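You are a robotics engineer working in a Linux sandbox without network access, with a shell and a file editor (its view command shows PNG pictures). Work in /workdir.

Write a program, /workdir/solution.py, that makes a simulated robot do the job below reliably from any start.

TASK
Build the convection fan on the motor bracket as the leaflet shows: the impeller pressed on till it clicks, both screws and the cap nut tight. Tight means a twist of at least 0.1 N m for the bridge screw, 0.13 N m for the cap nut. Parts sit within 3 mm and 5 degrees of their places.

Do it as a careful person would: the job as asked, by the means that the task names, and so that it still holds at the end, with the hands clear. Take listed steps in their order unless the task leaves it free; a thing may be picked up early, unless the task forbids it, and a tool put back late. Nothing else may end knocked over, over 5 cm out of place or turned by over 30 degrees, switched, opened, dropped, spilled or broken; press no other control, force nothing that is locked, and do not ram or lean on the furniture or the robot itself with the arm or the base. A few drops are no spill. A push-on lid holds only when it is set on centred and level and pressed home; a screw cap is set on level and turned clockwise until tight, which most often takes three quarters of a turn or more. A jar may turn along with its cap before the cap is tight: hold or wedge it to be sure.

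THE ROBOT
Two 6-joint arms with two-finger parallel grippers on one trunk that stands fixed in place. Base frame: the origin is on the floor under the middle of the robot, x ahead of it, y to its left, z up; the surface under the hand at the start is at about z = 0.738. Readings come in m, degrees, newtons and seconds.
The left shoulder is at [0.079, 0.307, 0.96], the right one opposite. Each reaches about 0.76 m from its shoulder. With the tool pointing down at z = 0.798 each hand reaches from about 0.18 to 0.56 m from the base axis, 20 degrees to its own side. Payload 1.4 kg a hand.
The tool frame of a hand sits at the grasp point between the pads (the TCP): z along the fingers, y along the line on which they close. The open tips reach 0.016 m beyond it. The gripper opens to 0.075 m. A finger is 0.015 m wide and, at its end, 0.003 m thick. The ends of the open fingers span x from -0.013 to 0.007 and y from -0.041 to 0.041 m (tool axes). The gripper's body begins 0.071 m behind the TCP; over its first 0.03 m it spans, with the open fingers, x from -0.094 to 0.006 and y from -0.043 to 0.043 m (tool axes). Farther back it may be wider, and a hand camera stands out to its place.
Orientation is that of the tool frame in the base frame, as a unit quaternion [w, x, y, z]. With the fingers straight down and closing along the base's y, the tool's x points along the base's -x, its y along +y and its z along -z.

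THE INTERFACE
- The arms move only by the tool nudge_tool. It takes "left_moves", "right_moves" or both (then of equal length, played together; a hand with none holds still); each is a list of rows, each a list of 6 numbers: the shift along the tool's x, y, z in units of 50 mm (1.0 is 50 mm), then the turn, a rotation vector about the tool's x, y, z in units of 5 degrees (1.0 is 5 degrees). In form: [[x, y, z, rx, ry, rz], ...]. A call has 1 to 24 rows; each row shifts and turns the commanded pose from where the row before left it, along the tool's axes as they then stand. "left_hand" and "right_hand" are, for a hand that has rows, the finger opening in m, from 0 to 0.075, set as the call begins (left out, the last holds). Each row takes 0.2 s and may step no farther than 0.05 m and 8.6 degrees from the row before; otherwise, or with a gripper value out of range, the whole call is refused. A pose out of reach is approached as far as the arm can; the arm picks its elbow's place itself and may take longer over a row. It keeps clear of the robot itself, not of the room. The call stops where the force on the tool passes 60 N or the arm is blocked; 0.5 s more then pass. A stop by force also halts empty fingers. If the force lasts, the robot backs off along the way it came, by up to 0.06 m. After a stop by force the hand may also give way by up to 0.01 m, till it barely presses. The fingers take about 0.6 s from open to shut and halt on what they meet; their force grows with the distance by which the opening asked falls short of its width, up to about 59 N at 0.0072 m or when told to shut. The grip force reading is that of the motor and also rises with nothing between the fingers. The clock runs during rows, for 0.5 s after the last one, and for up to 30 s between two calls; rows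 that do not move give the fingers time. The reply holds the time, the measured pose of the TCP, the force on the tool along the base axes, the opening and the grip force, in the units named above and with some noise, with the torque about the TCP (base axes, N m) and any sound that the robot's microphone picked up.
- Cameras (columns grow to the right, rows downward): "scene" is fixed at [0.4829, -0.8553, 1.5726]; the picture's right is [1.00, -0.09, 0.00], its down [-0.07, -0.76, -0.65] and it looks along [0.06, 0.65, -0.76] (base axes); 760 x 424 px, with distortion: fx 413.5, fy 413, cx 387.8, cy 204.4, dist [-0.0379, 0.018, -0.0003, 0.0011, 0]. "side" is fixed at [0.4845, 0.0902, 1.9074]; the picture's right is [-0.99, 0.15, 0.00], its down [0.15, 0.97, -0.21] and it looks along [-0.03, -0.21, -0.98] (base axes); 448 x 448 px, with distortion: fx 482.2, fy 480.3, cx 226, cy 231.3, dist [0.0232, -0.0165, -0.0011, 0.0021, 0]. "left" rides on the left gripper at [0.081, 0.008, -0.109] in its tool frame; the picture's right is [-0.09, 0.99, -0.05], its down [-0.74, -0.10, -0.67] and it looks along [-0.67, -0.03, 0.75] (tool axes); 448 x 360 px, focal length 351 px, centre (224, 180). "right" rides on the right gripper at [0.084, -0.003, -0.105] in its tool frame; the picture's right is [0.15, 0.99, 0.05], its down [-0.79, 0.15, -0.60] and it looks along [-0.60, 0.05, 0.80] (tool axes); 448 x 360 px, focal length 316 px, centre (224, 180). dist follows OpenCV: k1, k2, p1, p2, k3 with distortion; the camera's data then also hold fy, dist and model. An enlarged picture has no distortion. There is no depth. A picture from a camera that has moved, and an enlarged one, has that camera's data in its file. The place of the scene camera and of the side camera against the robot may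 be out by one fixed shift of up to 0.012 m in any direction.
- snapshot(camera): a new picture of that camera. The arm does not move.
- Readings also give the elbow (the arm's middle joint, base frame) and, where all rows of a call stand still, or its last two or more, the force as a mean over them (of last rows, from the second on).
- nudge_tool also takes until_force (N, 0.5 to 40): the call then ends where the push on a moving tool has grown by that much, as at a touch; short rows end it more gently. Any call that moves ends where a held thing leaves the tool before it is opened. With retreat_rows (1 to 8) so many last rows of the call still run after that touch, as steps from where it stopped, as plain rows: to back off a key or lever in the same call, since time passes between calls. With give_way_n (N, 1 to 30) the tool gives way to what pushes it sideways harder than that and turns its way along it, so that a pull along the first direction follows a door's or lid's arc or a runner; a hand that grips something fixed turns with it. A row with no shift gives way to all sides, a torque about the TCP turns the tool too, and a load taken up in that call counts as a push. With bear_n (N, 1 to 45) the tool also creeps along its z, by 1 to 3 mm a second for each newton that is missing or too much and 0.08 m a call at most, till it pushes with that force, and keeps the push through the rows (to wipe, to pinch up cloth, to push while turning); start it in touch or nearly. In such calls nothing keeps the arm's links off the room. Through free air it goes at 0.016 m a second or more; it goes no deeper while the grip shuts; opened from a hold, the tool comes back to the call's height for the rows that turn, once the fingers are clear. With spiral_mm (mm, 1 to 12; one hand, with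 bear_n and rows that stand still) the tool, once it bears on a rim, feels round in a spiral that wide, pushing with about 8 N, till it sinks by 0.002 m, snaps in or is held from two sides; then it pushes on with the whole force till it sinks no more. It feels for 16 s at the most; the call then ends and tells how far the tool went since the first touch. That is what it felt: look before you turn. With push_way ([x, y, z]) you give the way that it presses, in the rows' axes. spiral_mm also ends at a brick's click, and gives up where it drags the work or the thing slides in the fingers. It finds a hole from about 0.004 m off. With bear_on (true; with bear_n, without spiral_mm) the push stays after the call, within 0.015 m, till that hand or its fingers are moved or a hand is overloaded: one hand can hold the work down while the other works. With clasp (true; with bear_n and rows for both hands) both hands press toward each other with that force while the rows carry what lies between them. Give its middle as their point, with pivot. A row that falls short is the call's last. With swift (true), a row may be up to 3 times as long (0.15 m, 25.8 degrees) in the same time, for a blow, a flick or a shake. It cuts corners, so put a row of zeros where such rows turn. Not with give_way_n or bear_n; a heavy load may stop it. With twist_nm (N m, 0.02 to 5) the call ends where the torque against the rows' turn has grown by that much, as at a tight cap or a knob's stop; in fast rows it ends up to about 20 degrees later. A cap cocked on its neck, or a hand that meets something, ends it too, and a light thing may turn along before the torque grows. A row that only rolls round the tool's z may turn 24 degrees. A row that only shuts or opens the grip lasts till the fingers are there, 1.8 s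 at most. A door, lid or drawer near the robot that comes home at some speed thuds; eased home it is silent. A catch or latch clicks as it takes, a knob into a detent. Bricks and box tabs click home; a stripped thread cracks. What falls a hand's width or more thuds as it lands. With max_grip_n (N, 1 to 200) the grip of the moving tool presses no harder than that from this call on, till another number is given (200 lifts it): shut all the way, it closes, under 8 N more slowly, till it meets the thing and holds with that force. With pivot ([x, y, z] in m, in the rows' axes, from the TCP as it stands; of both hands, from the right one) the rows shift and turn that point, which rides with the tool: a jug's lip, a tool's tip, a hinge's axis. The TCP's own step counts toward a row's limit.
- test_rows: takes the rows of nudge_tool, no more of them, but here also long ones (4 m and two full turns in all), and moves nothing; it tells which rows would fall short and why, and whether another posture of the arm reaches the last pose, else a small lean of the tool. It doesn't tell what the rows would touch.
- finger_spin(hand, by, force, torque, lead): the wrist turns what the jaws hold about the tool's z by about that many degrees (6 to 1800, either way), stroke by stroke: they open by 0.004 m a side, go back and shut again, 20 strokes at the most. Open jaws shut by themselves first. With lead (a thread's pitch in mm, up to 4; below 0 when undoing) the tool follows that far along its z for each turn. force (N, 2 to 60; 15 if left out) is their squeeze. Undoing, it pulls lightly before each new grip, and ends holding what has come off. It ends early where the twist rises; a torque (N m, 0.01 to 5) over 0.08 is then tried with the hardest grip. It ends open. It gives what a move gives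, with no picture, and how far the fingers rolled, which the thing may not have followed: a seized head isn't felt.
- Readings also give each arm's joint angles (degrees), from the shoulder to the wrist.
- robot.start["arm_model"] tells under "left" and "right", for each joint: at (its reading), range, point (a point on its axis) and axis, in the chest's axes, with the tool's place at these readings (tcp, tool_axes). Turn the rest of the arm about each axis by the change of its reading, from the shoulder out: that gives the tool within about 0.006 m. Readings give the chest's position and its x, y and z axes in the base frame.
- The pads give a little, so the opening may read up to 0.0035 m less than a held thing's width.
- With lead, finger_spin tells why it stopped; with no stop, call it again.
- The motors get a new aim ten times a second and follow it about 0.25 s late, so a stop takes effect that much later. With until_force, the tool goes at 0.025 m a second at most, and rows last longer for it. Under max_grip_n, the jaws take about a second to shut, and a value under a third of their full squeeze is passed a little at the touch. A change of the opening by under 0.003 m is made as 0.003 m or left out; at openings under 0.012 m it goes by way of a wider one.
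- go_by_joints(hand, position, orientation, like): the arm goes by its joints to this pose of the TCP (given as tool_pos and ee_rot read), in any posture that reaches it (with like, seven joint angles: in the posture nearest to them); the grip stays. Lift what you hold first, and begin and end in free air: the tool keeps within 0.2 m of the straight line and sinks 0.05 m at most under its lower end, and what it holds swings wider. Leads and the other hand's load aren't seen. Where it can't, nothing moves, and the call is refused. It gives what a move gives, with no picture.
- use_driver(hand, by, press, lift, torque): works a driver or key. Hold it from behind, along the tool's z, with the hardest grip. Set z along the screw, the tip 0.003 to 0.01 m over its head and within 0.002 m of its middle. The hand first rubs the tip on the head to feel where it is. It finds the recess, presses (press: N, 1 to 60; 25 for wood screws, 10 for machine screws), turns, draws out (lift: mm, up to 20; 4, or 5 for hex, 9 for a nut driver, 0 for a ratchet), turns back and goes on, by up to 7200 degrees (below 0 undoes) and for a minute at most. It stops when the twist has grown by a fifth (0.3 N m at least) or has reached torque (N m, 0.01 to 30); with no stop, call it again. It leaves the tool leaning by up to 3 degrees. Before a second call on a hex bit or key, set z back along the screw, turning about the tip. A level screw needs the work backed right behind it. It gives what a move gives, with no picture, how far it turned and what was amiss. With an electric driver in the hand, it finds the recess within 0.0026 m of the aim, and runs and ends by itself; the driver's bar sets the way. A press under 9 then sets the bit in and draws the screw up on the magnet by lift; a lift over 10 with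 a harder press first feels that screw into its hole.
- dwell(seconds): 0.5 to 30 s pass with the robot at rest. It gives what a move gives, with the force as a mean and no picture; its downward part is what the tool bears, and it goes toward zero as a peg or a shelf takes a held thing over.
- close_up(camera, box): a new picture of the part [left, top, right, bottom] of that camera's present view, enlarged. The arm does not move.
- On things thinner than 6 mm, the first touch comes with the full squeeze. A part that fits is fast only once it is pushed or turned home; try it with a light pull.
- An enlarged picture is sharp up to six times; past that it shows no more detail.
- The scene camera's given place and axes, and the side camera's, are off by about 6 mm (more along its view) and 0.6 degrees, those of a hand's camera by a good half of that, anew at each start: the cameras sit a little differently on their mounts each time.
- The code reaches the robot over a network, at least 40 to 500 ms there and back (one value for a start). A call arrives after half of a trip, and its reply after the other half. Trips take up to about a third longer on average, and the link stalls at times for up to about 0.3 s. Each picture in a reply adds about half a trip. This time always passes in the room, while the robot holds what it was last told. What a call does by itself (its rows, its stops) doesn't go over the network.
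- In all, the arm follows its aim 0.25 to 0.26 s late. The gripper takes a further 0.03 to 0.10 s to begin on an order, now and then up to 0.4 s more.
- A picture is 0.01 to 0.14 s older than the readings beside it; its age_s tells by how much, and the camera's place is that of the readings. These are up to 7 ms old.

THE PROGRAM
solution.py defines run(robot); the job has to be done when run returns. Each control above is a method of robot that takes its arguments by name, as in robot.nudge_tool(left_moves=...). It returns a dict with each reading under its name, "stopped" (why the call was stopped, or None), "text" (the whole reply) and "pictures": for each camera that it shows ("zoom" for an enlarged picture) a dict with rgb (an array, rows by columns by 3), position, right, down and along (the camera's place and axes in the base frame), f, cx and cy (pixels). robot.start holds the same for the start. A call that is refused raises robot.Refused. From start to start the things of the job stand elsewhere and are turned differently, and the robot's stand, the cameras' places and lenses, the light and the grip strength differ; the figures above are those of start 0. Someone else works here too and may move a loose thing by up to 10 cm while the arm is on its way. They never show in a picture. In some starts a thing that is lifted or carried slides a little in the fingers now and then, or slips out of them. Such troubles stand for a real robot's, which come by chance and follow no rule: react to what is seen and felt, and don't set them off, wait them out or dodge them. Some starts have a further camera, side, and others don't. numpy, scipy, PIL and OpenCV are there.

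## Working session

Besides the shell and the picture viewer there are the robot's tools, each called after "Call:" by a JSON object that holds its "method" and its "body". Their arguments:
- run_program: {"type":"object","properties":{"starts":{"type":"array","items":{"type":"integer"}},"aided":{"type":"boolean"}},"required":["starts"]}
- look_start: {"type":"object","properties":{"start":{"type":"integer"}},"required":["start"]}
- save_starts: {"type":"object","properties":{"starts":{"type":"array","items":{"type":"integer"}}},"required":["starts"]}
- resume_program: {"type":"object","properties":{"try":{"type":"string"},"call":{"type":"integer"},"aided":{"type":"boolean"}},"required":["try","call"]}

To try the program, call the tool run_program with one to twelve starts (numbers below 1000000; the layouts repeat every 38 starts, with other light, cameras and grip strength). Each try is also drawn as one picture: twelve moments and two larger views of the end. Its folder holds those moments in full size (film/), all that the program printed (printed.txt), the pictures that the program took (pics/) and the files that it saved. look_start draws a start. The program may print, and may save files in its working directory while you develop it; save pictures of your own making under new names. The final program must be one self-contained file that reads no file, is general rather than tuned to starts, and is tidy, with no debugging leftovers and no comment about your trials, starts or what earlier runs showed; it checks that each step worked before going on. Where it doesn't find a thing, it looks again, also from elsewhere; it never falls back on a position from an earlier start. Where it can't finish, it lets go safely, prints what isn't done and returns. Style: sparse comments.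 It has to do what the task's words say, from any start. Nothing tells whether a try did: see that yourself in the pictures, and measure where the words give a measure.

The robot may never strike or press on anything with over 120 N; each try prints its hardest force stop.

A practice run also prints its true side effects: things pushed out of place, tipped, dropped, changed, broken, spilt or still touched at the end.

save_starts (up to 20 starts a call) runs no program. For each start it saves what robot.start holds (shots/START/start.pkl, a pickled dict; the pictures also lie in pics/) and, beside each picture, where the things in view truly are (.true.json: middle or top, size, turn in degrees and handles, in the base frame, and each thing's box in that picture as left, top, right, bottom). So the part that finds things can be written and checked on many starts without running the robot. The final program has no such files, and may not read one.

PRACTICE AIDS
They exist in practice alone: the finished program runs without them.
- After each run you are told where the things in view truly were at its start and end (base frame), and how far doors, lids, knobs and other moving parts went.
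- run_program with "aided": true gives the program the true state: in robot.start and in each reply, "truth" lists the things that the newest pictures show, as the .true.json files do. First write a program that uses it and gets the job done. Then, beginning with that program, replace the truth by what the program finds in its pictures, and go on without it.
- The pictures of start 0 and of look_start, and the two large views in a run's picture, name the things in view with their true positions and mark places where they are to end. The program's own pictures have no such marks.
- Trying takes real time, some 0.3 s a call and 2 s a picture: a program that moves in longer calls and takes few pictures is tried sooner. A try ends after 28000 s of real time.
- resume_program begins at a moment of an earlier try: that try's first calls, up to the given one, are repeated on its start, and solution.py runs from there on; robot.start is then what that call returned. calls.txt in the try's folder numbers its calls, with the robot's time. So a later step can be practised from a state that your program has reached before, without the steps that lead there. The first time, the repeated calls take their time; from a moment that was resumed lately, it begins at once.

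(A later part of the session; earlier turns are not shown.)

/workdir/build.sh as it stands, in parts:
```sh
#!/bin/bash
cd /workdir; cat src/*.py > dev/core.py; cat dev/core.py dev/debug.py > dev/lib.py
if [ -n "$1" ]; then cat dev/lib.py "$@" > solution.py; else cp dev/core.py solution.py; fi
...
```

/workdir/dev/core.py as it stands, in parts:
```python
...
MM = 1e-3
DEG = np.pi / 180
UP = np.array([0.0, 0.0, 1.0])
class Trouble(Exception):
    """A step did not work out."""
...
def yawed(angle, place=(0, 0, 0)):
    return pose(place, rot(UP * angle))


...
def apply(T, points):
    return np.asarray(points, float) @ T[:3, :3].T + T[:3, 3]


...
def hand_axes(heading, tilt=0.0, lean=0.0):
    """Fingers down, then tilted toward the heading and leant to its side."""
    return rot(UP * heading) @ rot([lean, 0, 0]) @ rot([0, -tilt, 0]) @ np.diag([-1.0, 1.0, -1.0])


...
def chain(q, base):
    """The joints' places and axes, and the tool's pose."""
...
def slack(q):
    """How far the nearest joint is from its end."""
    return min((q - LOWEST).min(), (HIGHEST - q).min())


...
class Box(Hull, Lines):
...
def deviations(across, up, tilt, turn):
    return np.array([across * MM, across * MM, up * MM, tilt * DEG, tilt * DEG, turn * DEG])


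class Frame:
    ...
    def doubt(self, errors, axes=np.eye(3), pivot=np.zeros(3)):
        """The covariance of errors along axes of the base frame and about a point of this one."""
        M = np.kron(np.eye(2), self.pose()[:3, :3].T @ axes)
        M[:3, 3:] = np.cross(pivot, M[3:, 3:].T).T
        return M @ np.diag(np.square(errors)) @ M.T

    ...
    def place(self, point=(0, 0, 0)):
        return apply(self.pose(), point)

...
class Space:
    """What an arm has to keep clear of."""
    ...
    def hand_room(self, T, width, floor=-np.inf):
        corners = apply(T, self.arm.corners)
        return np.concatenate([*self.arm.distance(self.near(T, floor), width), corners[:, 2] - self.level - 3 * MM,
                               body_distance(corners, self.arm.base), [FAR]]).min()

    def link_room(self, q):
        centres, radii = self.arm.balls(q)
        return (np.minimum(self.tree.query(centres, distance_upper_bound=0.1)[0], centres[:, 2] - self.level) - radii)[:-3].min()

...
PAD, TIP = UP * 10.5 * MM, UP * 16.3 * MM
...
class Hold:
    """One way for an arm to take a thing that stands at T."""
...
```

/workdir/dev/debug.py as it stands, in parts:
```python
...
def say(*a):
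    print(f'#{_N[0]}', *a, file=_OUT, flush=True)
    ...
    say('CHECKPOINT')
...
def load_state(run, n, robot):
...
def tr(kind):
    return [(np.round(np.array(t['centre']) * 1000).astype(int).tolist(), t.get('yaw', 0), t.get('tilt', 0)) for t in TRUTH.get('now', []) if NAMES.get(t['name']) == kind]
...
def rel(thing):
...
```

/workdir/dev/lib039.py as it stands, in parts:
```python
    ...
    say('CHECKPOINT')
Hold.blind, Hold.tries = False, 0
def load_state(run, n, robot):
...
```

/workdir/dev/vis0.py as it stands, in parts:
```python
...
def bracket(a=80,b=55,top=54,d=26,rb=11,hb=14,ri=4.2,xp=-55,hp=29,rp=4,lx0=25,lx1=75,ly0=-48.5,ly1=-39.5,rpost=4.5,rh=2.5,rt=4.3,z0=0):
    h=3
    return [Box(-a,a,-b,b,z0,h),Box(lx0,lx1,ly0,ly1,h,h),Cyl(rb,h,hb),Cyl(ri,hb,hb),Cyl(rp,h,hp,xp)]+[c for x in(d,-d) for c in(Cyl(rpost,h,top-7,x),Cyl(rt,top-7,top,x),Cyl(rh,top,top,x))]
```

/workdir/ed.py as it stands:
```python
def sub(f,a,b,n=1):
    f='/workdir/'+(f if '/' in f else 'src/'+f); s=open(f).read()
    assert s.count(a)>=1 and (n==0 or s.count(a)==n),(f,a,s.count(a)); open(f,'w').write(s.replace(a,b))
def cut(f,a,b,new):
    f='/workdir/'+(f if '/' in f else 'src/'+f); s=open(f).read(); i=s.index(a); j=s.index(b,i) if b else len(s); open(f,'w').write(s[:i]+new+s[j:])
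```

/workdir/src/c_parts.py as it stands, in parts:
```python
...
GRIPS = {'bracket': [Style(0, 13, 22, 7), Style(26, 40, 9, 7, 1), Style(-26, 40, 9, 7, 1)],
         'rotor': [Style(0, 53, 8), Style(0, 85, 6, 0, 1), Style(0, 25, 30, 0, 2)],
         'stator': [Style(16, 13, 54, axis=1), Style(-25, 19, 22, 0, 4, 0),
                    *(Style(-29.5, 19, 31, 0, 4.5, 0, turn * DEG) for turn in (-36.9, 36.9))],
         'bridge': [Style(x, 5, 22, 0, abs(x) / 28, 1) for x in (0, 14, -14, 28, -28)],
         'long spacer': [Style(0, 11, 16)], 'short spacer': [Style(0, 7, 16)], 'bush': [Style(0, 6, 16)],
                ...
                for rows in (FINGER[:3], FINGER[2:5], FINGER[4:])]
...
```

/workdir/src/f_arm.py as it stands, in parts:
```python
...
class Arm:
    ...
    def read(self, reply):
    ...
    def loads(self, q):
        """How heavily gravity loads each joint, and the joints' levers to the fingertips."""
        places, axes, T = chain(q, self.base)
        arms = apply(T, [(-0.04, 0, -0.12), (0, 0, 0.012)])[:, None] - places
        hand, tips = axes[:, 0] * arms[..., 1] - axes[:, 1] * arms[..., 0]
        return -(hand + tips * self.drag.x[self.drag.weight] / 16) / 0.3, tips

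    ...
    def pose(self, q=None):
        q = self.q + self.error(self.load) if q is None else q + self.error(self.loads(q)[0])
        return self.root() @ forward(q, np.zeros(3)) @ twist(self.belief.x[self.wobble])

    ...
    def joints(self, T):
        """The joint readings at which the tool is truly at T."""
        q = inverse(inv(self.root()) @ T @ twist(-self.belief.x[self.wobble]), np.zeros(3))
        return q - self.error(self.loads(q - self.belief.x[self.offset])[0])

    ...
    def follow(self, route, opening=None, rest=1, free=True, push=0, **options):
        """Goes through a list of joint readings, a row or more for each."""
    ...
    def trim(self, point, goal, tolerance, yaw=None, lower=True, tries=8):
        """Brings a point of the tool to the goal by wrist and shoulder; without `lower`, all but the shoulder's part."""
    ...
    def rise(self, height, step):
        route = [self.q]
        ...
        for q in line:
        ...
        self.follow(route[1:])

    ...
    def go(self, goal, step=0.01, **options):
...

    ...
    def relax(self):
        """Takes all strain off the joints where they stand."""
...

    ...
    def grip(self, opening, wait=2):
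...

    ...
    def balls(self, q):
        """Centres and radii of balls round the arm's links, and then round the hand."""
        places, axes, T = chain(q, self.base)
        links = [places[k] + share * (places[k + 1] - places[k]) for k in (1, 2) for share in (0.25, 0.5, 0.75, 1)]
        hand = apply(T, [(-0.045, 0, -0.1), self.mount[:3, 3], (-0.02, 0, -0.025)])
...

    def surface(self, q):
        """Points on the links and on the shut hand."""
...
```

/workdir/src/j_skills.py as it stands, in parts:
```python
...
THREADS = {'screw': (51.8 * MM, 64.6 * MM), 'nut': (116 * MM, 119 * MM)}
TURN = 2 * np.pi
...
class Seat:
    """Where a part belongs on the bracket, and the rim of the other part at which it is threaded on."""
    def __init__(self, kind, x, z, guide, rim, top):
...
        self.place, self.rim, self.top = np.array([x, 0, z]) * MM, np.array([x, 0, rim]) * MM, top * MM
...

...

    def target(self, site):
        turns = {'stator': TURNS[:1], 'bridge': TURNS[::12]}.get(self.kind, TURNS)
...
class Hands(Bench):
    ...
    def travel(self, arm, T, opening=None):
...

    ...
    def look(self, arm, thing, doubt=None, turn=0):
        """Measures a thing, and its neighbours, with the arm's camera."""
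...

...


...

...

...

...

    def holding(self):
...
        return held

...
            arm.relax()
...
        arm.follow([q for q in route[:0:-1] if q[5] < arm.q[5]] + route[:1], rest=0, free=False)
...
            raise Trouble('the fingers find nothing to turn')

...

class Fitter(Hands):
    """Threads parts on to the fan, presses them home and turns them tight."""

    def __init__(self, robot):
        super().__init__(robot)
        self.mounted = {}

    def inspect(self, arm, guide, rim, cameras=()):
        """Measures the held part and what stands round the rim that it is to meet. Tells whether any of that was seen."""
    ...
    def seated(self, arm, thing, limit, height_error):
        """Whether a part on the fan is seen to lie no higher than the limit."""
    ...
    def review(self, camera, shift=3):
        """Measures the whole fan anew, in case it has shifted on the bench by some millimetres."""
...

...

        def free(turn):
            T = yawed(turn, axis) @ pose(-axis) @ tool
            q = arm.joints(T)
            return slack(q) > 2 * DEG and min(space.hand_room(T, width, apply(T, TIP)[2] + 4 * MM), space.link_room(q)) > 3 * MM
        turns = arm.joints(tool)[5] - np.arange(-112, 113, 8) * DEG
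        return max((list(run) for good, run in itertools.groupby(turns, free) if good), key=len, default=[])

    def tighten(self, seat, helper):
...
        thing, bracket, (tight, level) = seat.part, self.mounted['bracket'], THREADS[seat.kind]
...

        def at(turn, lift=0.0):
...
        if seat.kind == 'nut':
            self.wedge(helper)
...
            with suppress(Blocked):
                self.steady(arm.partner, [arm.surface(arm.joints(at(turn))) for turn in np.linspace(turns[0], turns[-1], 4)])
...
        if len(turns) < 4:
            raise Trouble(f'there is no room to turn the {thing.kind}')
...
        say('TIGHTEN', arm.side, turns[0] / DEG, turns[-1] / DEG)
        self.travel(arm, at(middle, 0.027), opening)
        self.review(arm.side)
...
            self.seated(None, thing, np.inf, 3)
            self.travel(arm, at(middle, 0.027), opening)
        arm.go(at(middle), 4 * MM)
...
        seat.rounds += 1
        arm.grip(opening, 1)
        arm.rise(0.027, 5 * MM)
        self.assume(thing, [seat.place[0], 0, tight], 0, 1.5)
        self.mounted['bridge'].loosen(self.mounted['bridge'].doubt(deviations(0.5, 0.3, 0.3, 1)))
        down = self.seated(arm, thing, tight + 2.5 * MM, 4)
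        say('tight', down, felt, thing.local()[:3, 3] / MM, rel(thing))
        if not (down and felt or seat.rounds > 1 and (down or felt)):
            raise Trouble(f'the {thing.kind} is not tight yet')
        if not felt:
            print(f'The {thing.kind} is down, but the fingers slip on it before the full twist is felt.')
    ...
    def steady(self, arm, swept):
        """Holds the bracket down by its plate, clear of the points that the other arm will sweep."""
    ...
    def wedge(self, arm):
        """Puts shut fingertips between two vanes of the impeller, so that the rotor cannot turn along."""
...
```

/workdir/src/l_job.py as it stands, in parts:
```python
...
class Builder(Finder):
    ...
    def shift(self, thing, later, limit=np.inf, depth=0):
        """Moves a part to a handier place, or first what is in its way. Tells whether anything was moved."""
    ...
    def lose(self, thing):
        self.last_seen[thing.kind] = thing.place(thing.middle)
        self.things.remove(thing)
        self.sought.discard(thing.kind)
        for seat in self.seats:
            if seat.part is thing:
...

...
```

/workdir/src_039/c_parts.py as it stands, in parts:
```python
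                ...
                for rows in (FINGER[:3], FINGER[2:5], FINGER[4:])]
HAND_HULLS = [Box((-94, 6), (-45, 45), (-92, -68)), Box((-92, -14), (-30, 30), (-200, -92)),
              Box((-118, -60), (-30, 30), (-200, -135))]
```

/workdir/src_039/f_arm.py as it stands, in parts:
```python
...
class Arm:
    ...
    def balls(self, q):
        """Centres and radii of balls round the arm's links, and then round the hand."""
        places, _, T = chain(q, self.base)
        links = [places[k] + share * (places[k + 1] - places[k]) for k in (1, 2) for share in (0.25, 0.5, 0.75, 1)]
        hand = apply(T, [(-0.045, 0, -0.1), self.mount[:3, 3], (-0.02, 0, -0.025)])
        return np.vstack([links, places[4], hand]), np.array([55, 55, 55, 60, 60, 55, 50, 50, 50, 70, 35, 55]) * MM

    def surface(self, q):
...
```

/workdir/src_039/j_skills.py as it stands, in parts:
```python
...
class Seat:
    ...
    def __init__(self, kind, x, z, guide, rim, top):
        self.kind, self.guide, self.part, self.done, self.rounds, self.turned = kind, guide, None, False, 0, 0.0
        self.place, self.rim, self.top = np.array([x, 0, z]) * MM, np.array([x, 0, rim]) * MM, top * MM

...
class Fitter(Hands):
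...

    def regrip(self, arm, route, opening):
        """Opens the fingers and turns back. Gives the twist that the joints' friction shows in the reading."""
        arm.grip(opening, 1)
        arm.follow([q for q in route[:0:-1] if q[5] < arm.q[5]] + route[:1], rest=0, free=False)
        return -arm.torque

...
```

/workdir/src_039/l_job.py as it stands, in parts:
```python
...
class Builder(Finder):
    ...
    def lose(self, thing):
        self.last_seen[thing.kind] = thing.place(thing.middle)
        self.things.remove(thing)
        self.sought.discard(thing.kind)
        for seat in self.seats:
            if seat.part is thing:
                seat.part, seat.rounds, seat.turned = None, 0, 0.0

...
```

```bash
cd /workdir && grep -a -h -o "heard[^']*" runs/039_start*/log.txt | sed -E 's/[0-9.]+//g' | sort | uniq -c; python3 - <<'E'
exec(open('/workdir/ed.py').read())
sub('c_parts.py', """HAND_HULLS = [Box((-94, 6), (-45, 45), (-92, -68)), Box((-92, -14), (-30, 30), (-200, -92)),
              Box((-118, -60), (-30, 30), (-200, -135))]""", """HAND_HULLS = [Box((-94, 6), (-45, 45), (-92, -68)), Box((-92, -14), (-30, 30), (-200, -92))]""")
sub('f_arm.py', "        places, _, T = chain(q, self.base)\n        links = [", "        places, axes, T = chain(q, self.base)\n        links = [")
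sub('f_arm.py', """        return np.vstack([links, places[4], hand]), np.array([55, 55, 55, 60, 60, 55, 50, 50, 50, 70, 35, 55]) * MM
""", """        wrist = [places[4], places[4] - 0.055 * axes[4]]
        return np.vstack([links, wrist, hand]), np.array([55, 55, 55, 60, 60, 55, 50, 50, 50, 52, 70, 35, 55]) * MM
""")
cut('j_skills.py', "    def regrip(self, arm, route, opening):", "    def tighten(self", "")
sub('j_skills.py', "class Fitter(Hands):", '''def upright(point, turn):
    """The tool's pose with the fingers straight down and their tips at a point."""
    return pose(point, hand_axes(turn)) @ pose(-TIP)


class Spinner:
    """Turns a screw or the nut with the fingers, stroke by stroke."""

    def __init__(self, arm, seat, spot, turns, opening):
        self.arm, self.seat, self.spot, self.turns, self.opening = arm, seat, spot, turns, opening
        self.shift, self.idle = np.zeros(3), [0.04] * 4

    def route(self):
        return [self.arm.joints(upright(self.spot + self.shift, turn)) for turn in self.turns]

    def twist(self):
        return self.arm.torque - np.mean(self.idle)

    def holding(self):
        """Whether the part is between the jaws. If so, it has drawn them toward its axis, and the strokes follow."""
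        T, held = self.arm.pose(), self.arm.width > self.opening - 0.014
        pull = T[:2, 1] * (T[:2, 1] @ (apply(T, TIP) - self.spot - self.shift)[:2])
        self.shift[:2] = np.clip(self.shift[:2] + 0.5 * held * pull, -4 * MM, 4 * MM)
        return held

    def regrip(self, route, lift=0.0):
        arm = self.arm
        if len(self.idle) % 4 == 0:
            arm.relax()
        arm.grip(self.opening, 1)
        arm.follow([q for q in route[:0:-1] if q[5] < arm.q[5]] + route[:1], rest=0, free=False)
        self.idle.append(-arm.torque)
        goal = np.append((self.spot + self.shift)[:2], apply(arm.pose(), TIP)[2] + lift)
        arm.trim(TIP, goal, 0.5 * MM if lift else 1.3 * MM, lower=lift > 0, tries=2)
        arm.grip(0, 2)
        say('regrip', apply(inv(arm.pose()), self.spot + self.shift) / MM, self.shift / MM, round(arm.width / MM, 1), arm.reply[arm.side + '_grasp_force'])
        if not self.holding():
            raise Trouble('the fingers find nothing to turn')

    def stroke(self, limit):
        """Turns until the twist reaches the limit. Tells whether it did."""
        arm, start = self.arm, self.arm.q[5]
        ended = arm.follow(self.route(), rest=0, free=False, twist_nm=limit)
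        self.seat.turned += arm.q[5] - start
        say('stroke', ended, round((arm.q[5] - start) / DEG), round(self.seat.turned / TURN, 2), (apply(arm.pose(), TIP) - self.spot) / MM, round(arm.width / MM, 1), arm.torque, rel(self.seat.part), tr('rotor')[:1] and tr('rotor')[0][1], tr('bracket'))
        return self.holding() and not ended

    def drive_screw(self):
        """Turns until the twist has been ample for some strokes. Tells whether it was felt; the fingers may slip early.

        Fingertips that rub on the bridge stop the hand, too, so a stop is tried again with a higher grip."""
        seat, work, felt, stopped = self.seat, 0, False, False
        last = max(6.2 * TURN, seat.turned + TURN)
        while work < 0.33 and seat.turned < last and len(self.idle) < 80:
            self.regrip(self.route(), stopped * MM)
            before, again, stopped = seat.turned, stopped, self.stroke(0.22)
            if stopped:
                work += (again and seat.turned > 3.4 * TURN) + 0.15 * (seat.turned > 4.7 * TURN)
            else:
                work = max(work + (seat.turned - before) * (min(self.twist(), 0.19) - 0.06), 0) * (seat.turned > 4.7 * TURN)
                self.shift[2] = np.clip(self.shift[2] - 0.5 * (apply(self.arm.pose(), TIP) - self.spot)[2], -2 * MM, 2 * MM)
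            felt |= work > 0.08
        return felt

    def drive_nut(self):
        """Turns until the twist stops the hand, and then tries in small steps whether the nut stands an ample twist."""
        last, firm = max(8 * TURN, self.seat.turned + 1.5 * TURN), 0
        while firm < 2 and self.seat.turned < last and len(self.idle) < 60:
            self.regrip(self.route())
            if self.stroke(0.14):
                stops, twists = self.route()[max(len(self.turns) // 2 - 3, 0):][:7], []
                self.regrip(stops)
                for q in [q for pair in zip(stops, stops[1:]) for q in np.linspace(*pair, 3)[1:]]:
                    self.arm.follow([q], free=False)
                    twists.append(self.twist())
                    say('prove', twists[-1], rel(self.seat.part), tr('rotor')[:1] and tr('rotor')[0][1], tr('impeller'))
                    if twists[-1] > 0.21:
                        return True
                firm += np.mean(twists[-4:]) > 0.12
        return firm > 0


class Fitter(Hands):''')
cut('j_skills.py', "    def tighten(self", "        arm.grip(opening, 1)\n        arm.rise(0.027", '''    def tighten(self, seat, helper):
        """Turns a screw or the nut tight, while the other hand holds against it."""
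        thing, bracket, (tight, level) = seat.part, self.mounted['bracket'], THREADS[seat.kind]
        opening, spot = (GRIPS[thing.kind][0].width + 9) * MM, np.array([seat.place[0], 0, level])

        def at(turn, lift=0.0):
            return upright(bracket.place(spot + UP * lift), turn)
        seat.tries += 1
        if seat.kind == 'nut':
            self.wedge(helper)
        turns, arm = max(((self.sector(arm, thing, at(0), opening), arm) for arm in self.arms if not arm.busy),
                         key=lambda pair: len(pair[0]) - 4 * (pair[1] is helper))
        if seat.kind == 'screw' and turns and seat.tries < 4:
            with suppress(Blocked):
                self.steady(arm.partner, [arm.surface(arm.joints(at(turn))) for turn in np.linspace(turns[0], turns[-1], 4)])
                turns = self.sector(arm, thing, at(0), opening)
        if len(turns) < 4:
            raise Trouble(f'there is no room to turn the {thing.kind}')
        spare = min(2 * (seat.tries - 1 - seat.rounds), len(turns) // 4)
        turns, middle = turns[spare:len(turns) - spare], turns[len(turns) // 2]
        say('TIGHTEN', arm.side, turns[0] / DEG, turns[-1] / DEG)
        self.travel(arm, at(middle, 0.027), opening)
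        self.review(arm.side)
        if not self.look(arm, thing, thing.doubt(deviations(0.3, 3, 1, 0))) and seat.tries > 1:
            self.seated(None, thing, np.inf, 3)
            self.travel(arm, at(middle, 0.027), opening)
        arm.go(at(middle), 4 * MM)
        spinner = Spinner(arm, seat, bracket.place(spot), turns, opening)
        felt = spinner.drive_nut() if seat.kind == 'nut' else spinner.drive_screw()
        seat.rounds += 1
''')
cut('j_skills.py', "    def sector(self", "        turns = arm.joints(tool)[5]", '''    def sector(self, arm, thing, tool, width):
        """The longest run of clockwise turns about a part through which the hand can take this pose."""
        space, axis = Space(self, arm, [thing]), thing.place()

        def free(turn):
            T = yawed(turn, axis) @ pose(-axis) @ tool
            q = arm.joints(T)
            return slack(q) > 2 * DEG and min(space.hand_room(T, width, apply(T, TIP)[2] + 4 * MM), space.link_room(q)) > 3 * MM
''')
sub('j_skills.py', "        self.kind, self.guide, self.part, self.done, self.rounds, self.turned = kind, guide, None, False, 0, 0.0\n", "        self.kind, self.guide, self.done = kind, guide, False\n")
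sub('j_skills.py', """top * MM

    def target""", """top * MM
        self.clear()

    def clear(self):
        self.part, self.tries, self.rounds, self.turned = None, 0, 0, 0.0

    def target""")
sub('l_job.py', "seat.part, seat.rounds, seat.turned = None, 0, 0.0", "seat.clear()")
sub('dev/debug.py', "Hold.blind, Hold.tries = False, 0", "Hold.blind, Hold.tries, Seat.tries = False, 0, 0")
E
./build.sh dev/full.py; for a in "5 655 770"; do set -- $a; F=1 C=170 ./win.sh $1 039 680 700 | cut -c1-150; done
```

```text
      8 heard: snap
      1 heard: thud
#680 steady [ 67.95 -43.57 11.02] [0.3, -1.5, 5.4] [([368, 166, 769], 152.0, 0)]
#680 TIGHTEN left 94.29 6.29
#682 fit left bracket score 0.10 n 54 share 0.17 strain 2.2 d [-0.03 1.21 0.68] [ 0.03 -0.01 0.22]
#682 fit left bracket score 0.12 n 50 share 0.16 strain 1.0 d [ 0.78 -0.59 0.34] [-0.04 -0.04 2.65]
#682 fit left stator score 0.38 n 65 share 0.15 strain 1.3 d [-0.91 -0.09 -0.14] [-0.01 0.08 0.15]
#682 fit left rotor score 0.22 n 72 share 0.44 strain 3.3 d [0.95 1.11 0.98] [-0.06 0. 0.11]
#682 fit left bridge score 0.13 n 107 share 0.55 strain 1.5 d [1.15 0.03 0.31] [-0.03 -0.08 0.05]
#682 fit left screw score 0.51 n 49 share 1.00 strain 6.6 d [-1.31 -2.65 -0.48] [-0.09 0.09 -0.18]
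#682 fit left screw score 0.14 n 44 share 0.90 strain 0.6 d [-0.39 0.12 0.3 ] [-0.05 -0.08 0.1 ]
#683 fit left screw score 0.08 n 146 share 0.85 strain 0.3 d [-0.21 0.01 0.01] [-0.03 -0.06 0.08]
#683 fit left screw score 0.08 n 147 share 0.85 strain 0.1 d [ 0.15 -0.1 0.22] [ 0.04 0.04 -0.03]
#686 fit left bracket score 0.22 n 119 share 0.33 strain 1.9 d [ 0.91 1.23 -0.61] [ 0.11 -0.1 -0.08]
#686 fit left bracket score 0.23 n 116 share 0.33 strain 1.5 d [-2.32 2.93 0.23] [ 0.02 0.05 -1.05]
#686 fit left stator score 0.17 n 361 share 0.80 strain 2.9 d [ 1.7 -0.77 -0.27] [-0.06 -0.16 -0. ]
#686 fit left rotor score 0.11 n 76 share 0.39 strain 2.1 d [ 1.49 -0.66 -0.04] [-0.07 -0.17 0.01]
#686 fit left bridge score 0.20 n 161 share 0.84 strain 5.3 d [ 1.86 0.94 -0.79] [ 0.04 -0.18 0.43]
#686 fit left screw score 0.44 n 59 share 0.95 strain 0.2 d [-0.44 -0.02 -0.16] [0. 0.04 0.05]
#686 fit left screw score 0.20 n 49 share 0.91 strain 1.0 d [-0.88 0.58 -0.01] [0.06 0.07 0.04]
#687 fit left screw score 0.15 n 138 share 0.89 strain 1.8 d [-0.94 1.1 -0.21] [0.06 0.1 0.07]
#687 fit left screw score 0.15 n 138 share 0.90 strain 0.9 d [-0.56 0.64 -1.58] [-0.07 -0.15 0.04]
#690 fit left bracket score 0.08 n 99 share 0.26 strain 1.1 d [ 0.82 -0.68 0.15] [-0.03 -0.09 -0.1 ]
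#690 fit left bracket score 0.09 n 99 share 0.26 strain 1.4 d [-2.94 -2.4 -0.15] [-0.02 0.05 0.24]
#690 fit left stator score 0.22 n 156 share 0.32 strain 8.7 d [ 1.37 3.15 -0.53] [ 0.3 -0.16 -0.05]
#690 fit left rotor score 0.15 n 84 share 0.44 strain 3.4 d [-0.35 -1.75 1.17] [-0.28 0.12 0. ]
#690 fit left bridge score 0.15 n 147 share 0.84 strain 2.0 d [ 0.25 1.54 -0.5 ] [ 0.14 -0.03 0.03]
#690 fit left screw score 0.71 n 19 share 0.40 strain 4.8 d [-1.51 1.37 -2.06] [ 0.25 0.24 -0.04]
#690 fit left screw score 0.20 n 45 share 0.87 strain 4.4 d [ 1.52 -0.93 1.51] [-0.16 -0.16 -0.03]
#691 fit left screw score 0.12 n 138 share 0.87 strain 1.3 d [1.06 0.46 0.55] [ 0.01 -0.1 0.05]
#691 fit left screw score 0.12 n 138 share 0.86 strain 0.8 d [0.61 0.7 1.29] [0.15 0.07 0.06]
#691 unseen T(-26,-0,51 y-73 t0)
#691 TROUBLE the screw is not where it should be [([468, 122, 744], 51.0, 76), ([391, 154, 799], -73.0, 0)]
#696 fit right bracket score 0.18 n 190 share 0.53 strain 20.3 d [0.41 5.9 7.59] [ 1.31 -0.53 0.22]
#696 fit right bracket score 0.20 n 134 share 0.38 strain 7.2 d [6.01 9.55 1.21] [ 0.07 -0.08 0.41]
#696 fit right stator score 0.11 n 459 share 0.86 strain 1.2 d [-1.89 0.79 -0.26] [-0.05 0.05 0.14]
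#696 fit right rotor score 0.16 n 88 share 0.39 strain 4.2 d [ 3.59 -1.03 0.77] [ 0.2 -0.09 -0.4 ]
#696 fit right bridge score 0.16 n 170 share 0.89 strain 3.3 d [-0.92 2.57 2.58] [ 0.25 -0.14 0.35]
#696 fit right screw score 0.44 n 42 share 0.79 strain 0.3 d [-0.66 -0.29 -0.77] [-0.07 0.11 0.03]
#698 fit right bracket score 0.12 n 203 share 0.50 strain 26.0 d [4.35 8.32 6.78] [ 1.25 -0.72 0.16]
#698 fit right bracket score 0.21 n 173 share 0.43 strain 8.4 d [ 4.18 10.81 3.56] [ 0.41 -0.25 0.72]
#698 fit right stator score 0.06 n 450 share 0.84 strain 1.3 d [-1.86 0.3 0.65] [-0.01 0.15 0.04]
#698 fit right rotor score 0.12 n 68 share 0.33 strain 6.9 d [-4.92 -0.36 -3.3 ] [-0.35 0.38 0.37]
#698 fit right bridge score 0.13 n 172 share 0.90 strain 2.8 d [-1.62 1.93 1.9 ] [ 0.24 0.03 -0.03]
#698 fit right short spacer score 0.19 n 14 share 0.20 strain 10.7 d [-5.44 -1.93 -3.41] [-0.6 0.52 0.31]
#698 fit right screw score 0.52 n 54 share 0.82 strain 2.5 d [-2.63 2.28 0.15] [0.07 0.08 0.35]
```

```bash
cd /workdir && wc -l src/*.py && cat build.sh && cat dev/full.py && cat /tmp/t2.py
```

```text
   146 src/a_geom.py
   108 src/b_shapes.py
    68 src/c_parts.py
   191 src/d_vision.py
   101 src/e_belief.py
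   273 src/f_arm.py
   132 src/g_world.py
   129 src/h_space.py
   217 src/i_plan.py
   646 src/j_skills.py
   327 src/k_find.py
   256 src/l_job.py
  2594 total
#!/bin/bash
cd /workdir; cat src/*.py > dev/core.py; cat dev/core.py dev/debug.py > dev/lib.py
if [ -n "$1" ]; then cat dev/lib.py "$@" > solution.py; else cp dev/core.py solution.py; fi
python3 -m py_compile solution.py
LIMIT = 6600
def main(robot):
    global KEEP
    KEEP = False
    B = Builder(robot)
    try: B.build(); say('DONE')
    except (Trouble, robot.Refused) as e: say('GAVE UP', e, _tb.format_exc()); print('GAVE UP', e)
    B.persist(B.finish)
    audit(B, robot)
exec(open('/workdir/dev/replay.py').read()); SAVE_FITS=False
import time
run='038_start16'; B=load_state(run,797,Replay(run,797)); B.seats[10].done=True
t=time.time()
try: B.fill(B.seats[11])
except End: print('end')
except Trouble as e: print('trouble',e)
print('cpu',time.time()-t)
for s in (0,1,6,10,11,13,14,15,16,17,18,19):
    run=f'038_start{s}'
    for n in sorted(int(re.search(r'state(\d+)',f)[1]) for f in glob.glob(f'/workdir/runs/{run}/state*.pkl')):
        if n<400: continue
        B=load_state(run,n,Replay(run,n)); seat=next((x for x in B.seats if not x.done),None)
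        if seat and seat.kind=='screw' and seat.part:
            b=B.mounted['bracket']
            print('==',s,n,b.place()/MM,yaw_of(b.pose())/DEG,[round(norm((b.place()-a.base)[:2]),3) for a in B.arms])
            try: B.fill(seat)
            except End: pass
            except Trouble as e: print('trouble',e)
```

```bash
cd /workdir && cat src/l_job.py
```

```text
# ---------------------------------------------------------------- the job

PLATE = np.array([0.08, 0.055])
DETOUR = {'rotor': 3.5, 'impeller': 2.5}


class Builder(Finder):
    """Goes through the leaflet, and finds a way on when a step goes wrong."""

    def __init__(self, robot):
        super().__init__(robot)
        self.seats, self.site, self.builder, self.touched = leaflet(), None, None, False
        self.bad_sites, self.prepared, self.sought = [], set(), set()

    def loose(self, kind=None):
        seated = [seat.part for seat in self.seats]
        return [thing for thing in self.things
                if thing not in seated and thing.kind not in ('bracket', 'rest') and kind in (None, thing.kind)]

    def carrier(self):
        return next((arm for arm in self.arms if arm.held), None)

    def outlook(self, thing):
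        """A plan for a part as the fan will stand when its turn comes."""
        turn = max(k for k, seat in enumerate(self.seats) if seat.kind == thing.kind)
        earlier = [('bracket', np.zeros(3))] + [(seat.kind, seat.place) for seat in self.seats[:turn] if seat.kind != thing.kind]
        gone = [other for other in self.things if other.kind in dict(earlier)]
        return Plan(self, thing, self.seats[turn].target(self.site), gone,
                    [apply(self.site, SKINS[kind] + place) for kind, place in earlier])

    def shift(self, thing, later, limit=np.inf, depth=0):
        """Moves a part to a handier place, or first what is in its way. Tells whether anything was moved."""
        plan = Plan(self, thing, None)
        holds = plan.some_holds()
        if limit > 7 and (not holds or holds[0].cost > 5) and self.unblock(thing, depth):
            return True
        if not holds:
            return depth == 0 and self.draw(thing)
        cost, hold, T = plan.halfway(holds, later, self.builder, limit)
        say('halfway', thing.kind, len(holds), cost, limit)
        if hold:
            self.pick(hold)
            self.set_down(hold.arm, T)
        return hold is not None

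    def unblock(self, thing, depth=0):
        """Moves one of the parts away that leave the fingers no room at this one."""
        tree = cKDTree(thing.points())
        gaps = {other: tree.query(other.points())[0].min() for other in self.loose() if other is not thing}
        near = [other for other in sorted(gaps, key=gaps.get)[:4] if gaps[other] < 0.15 and depth < 2]
        for group in itertools.chain(*(itertools.combinations(near, n) for n in (1, 2))):
            holds = Plan(self, thing, None, group).some_holds()
            if holds and holds[0].cost < 4.5 and any(self.shift(other, self.outlook(other), depth=depth + 1) for other in group):
                return True
        return False

    def put_aside(self, arm):
        thing, hold = arm.held, arm.hold
        plan = Plan(self, thing, None)
        hold.grip, hold.space, hold.cost = inv(thing.local()), plan.spaces[arm], 0
        T = self.site if thing.kind == 'bracket' else plan.halfway([hold], self.outlook(thing), self.builder)[2]
        if T is None:
            raise Trouble(f'there is no place to set the {thing.kind} down')
        self.set_down(arm, T)

    def sites(self, bracket):
        """Poses for the bracket at which one arm can build the fan and the other can help, the best first."""
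        parts = [(thing, thing.points()[::1 + len(thing.skin) // 60, :2]) for thing in self.loose()]
        fixed = np.vstack([self.clutter] + [rest.points() for rest in self.known('rest')])
        low, tall = (cKDTree(np.vstack([fixed[fixed[:, 2] > self.level() + z, :2], [9, 9]])) for z in (0, 0.11))
        plate = np.array(list(itertools.product(*(np.linspace(-half, half, 9) for half in PLATE), [0])))

        def cost(T, arm, moved):
            place, floor = T[:2, 3], apply(T, plate)[:, :2]
            helper = norm(place - arm.partner.base[:2])
            total = ((max(abs(norm(place - arm.base[:2]) - 0.38) - 0.025, 0) / 0.014) ** 2 + (max(helper - 0.42, 0) / 0.13) ** 2
                     + (wrap(yaw_of(T) - bearing(place - arm.base[:2]) - np.pi / 2, np.pi) / (18 * DEG)) ** 2
                     + 150 * max(0.17 - tall.query(place)[0], 0) + 100 * max(helper - 0.66, 0))
            if total > 9 or moved and (low.query(floor)[0].min() < 0.014 or self.inland(floor).min() < 6 * MM):
                return np.inf
            for thing, points in parts:
                total += 0.5 * DETOUR.get(thing.kind, 2) * (
                    (moved and (abs((points - place) @ T[:2, :2]) - PLATE).max(1).min() < 0.012)
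                    or 0.5 * (helper > 0.44 and norm(points[0] - arm.base[:2]) > 0.6))
            return total + moved * (1.5 + 2 * norm(place - bracket.place()[:2]))
        options = [(bracket.pose(), arm, False) for arm in self.arms]
        for arm, radius, inward, askew in itertools.product(
                self.arms, np.arange(0.33, 0.44, 0.01), np.arange(0, 66, 1.5) * DEG, np.arange(-30, 31, 10) * DEG):
            heading = inward * arm.mirror
            place = (arm.base + rot(UP * heading)[:, 0] * radius)[:2]
            options.append((yawed(heading + np.pi / 2 + askew, [*place, self.level()]), arm, True))
        costs = [cost(*option) for option in options]
        for k in np.argsort(costs):
            if costs[k] < np.inf and all(norm(options[k][0][:2, 3] - bad) > 0.025 for bad in self.bad_sites * options[k][2]):
                say('site', costs[k], costs[:2], options[k][0][:2, 3], yaw_of(options[k][0]) / DEG, options[k][1].side, options[k][2])
                yield options[k]

    def place_bracket(self):
        """One move toward having the bracket where the arms can work on it. Tells when it is there."""
        if self.carrier():
            return self.put_aside(self.carrier())
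        if not self.known('bracket') and not self.search('bracket'):
            raise Trouble('the bracket is not to be found')
        bracket = self.mounted['bracket'] = self.known('bracket')[0]
        for self.site, self.builder, moved in itertools.islice(self.sites(bracket), 12):
            if not moved:
                self.examine(None, bracket)
                return True
            gaps = {thing: (abs(apply(inv(self.site), thing.points())[:, :2]) - PLATE).max(1).min() for thing in self.loose()}
            crowd = [thing for thing in gaps if gaps[thing] < 7 * MM]
            target = Target([self.site, self.site @ yawed(np.pi)])
            hold = Plan(self, bracket, target, crowd).direct(bracket.pose(), 9)[1]
            if hold and not crowd:
                self.site = target.best(hold.space, hold.grip, hold.width)[1]
                self.pick(hold)
                return self.set_down(hold.arm, self.site)
            if hold and any(self.shift(thing, self.outlook(thing)) for thing in crowd):
                return False
            if not Plan(self, bracket, None).some_holds() and self.unblock(bracket):
                return False
            self.bad_sites.append(self.site[:2, 3])
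        raise Trouble('the bracket cannot be brought within reach')

    def prepare(self):
        """Moves one part that the growing fan would put out of reach. Tells when there is none."""
        if self.carrier():
            return self.put_aside(self.carrier())
        for thing in [thing for thing in self.loose() if thing not in self.prepared]:
            later = self.outlook(thing)
            if thing.parent is not self.top and self.shift(thing, later):
                return False
            if later.direct(thing.pose(), 4)[1] is None:
                costs = [min([hold.cost for hold in plan.some_holds()], default=HOPELESS) for plan in (Plan(self, thing, None), later)]
                say('prepare', thing.kind, costs)
                if costs[1] >= min(costs[0] + 1.5, HOPELESS) and self.shift(thing, later):
                    return False
            self.prepared.add(thing)
        return True

    def fill(self, seat):
        """One move toward having the part in its seat. Tells when it is there."""
        arm, self.site = self.carrier(), self.mounted['bracket'].pose()
        self.touched = bool(arm or seat.part)
        if arm:
            _, goal, short = seat.target(self.site).best(Space(self, arm), inv(arm.held.local()), arm.hold.width, 2)
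            arm.hold.tries += 1
            if arm.held.kind != seat.kind or goal is None or arm.hold.blind or arm.hold.tries > 3:
                return self.put_aside(arm)
            self.mount(arm, seat, goal, short)
        elif not seat.part:
            if not self.loose(seat.kind) and not self.search(seat.kind):
                raise Trouble(f'the {seat.kind} is not to be found')
            plans = [Plan(self, thing, seat.target(self.site)) for thing in self.loose(seat.kind)]
            plans = [plan for plan in plans if plan.thing.parent is not self.top] or plans
            options = sorted(((*plan.direct(plan.thing.pose(), HOPELESS), plan) for plan in plans), key=lambda option: option[0])
            cost, hold, _ = options[0]
            say('PLAN', seat.kind, cost)
            if not any(cost > 3 and self.shift(plan.thing, plan, cost - DETOUR.get(seat.kind, 2)) for _, _, plan in options):
                if hold is None:
                    raise Trouble(f'the {seat.kind} cannot be taken where it lies')
                self.pick(hold)
        else:
            if seat.kind in THREADS:
                self.tighten(seat, self.builder.partner)
            seat.done = True
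        return seat.done

    def lose(self, thing):
        self.last_seen[thing.kind] = thing.place(thing.middle)
        self.things.remove(thing)
        self.sought.discard(thing.kind)
        for seat in self.seats:
            if seat.part is thing:
                seat.clear()

    def recover(self, trouble):
        """Takes stock after a trouble: what has left the fingers or its place has to be found anew."""
        lost, begun = getattr(trouble, 'thing', None), self.seats[0].part is not None
        for arm in self.arms:
            self.belief.fade(arm.offset, 1, np.eye(6) * (0.15 * DEG) ** 2)
            if arm.held:
                arm.read(self.robot.dwell(seconds=1.0))
            if arm.holding() and arm.held is lost:
                arm.hold.blind, lost = True, None
            elif arm.held and not arm.holding():
                lost, arm.held = arm.held, None
                arm.drag.carry(0)
        if lost in self.things and not (begun and lost.kind == 'bracket'):
            self.lose(lost)
        for arm in sorted(self.arms, key=lambda arm: arm.busy):
            if not arm.parked:
                arm.relax()
                self.withdraw(arm, 0.05 * arm.busy, 0.03 * self.touched)
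                if arm.partner.busy:
                    self.park(arm)
        if self.touched and not self.regain() and not self.carrier():
            raise Trouble('the fan cannot be made out')

    def gather(self):
        """Searches once for each part that has gone missing, so that the hands know what lies where."""
        for kind in [kind for kind in self.missing() if kind not in self.sought]:
            self.sought.add(kind)
            while self.missing()[kind] and self.search(kind, kind not in self.last_seen):
                pass

    def persist(self, move, *arguments):
        """Repeats a move until it tells that its goal is reached."""
        troubles, pending = [], None
        for _ in range(30):
            try:
                CHECKPOINT(self, pending)
                if pending:
                    self.recover(pending)
                    pending = None
                if not self.carrier() and move != self.finish:
                    self.gather()
                if move(*arguments):
                    return
            except (Trouble, self.robot.Refused) as trouble:
                say('TROUBLE', trouble, tr(getattr(getattr(trouble, 'thing', None), 'kind', None)))
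                pending = trouble
                troubles.append(str(trouble))
                if troubles.count(str(trouble)) > 3:
                    raise
        raise Trouble('too many moves were in vain')

    def build(self):
        if self.shore is None:
            self.survey()
        if not self.seats[0].part:
            self.persist(self.place_bracket)
            self.persist(self.prepare)
        for seat in self.seats:
            if not seat.done:
                self.persist(self.fill, seat)

    def finish(self):
        """Sets down what is still held and takes the hands away."""
        if self.carrier():
            return self.put_aside(self.carrier())
        for arm in sorted(self.arms, key=lambda arm: arm.busy):
            self.park(arm)
        return True


def run(robot):
    builder = Builder(robot)
    try:
        builder.build()
    except (Trouble, robot.Refused) as trouble:
        print(f'Stopped: {trouble}. Not done:', ', '.join(seat.kind for seat in builder.seats if not seat.done))
    try:
        builder.persist(builder.finish)
    except (Trouble, robot.Refused) as trouble:
        print(f'The hands could not be taken clear: {trouble}')
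```

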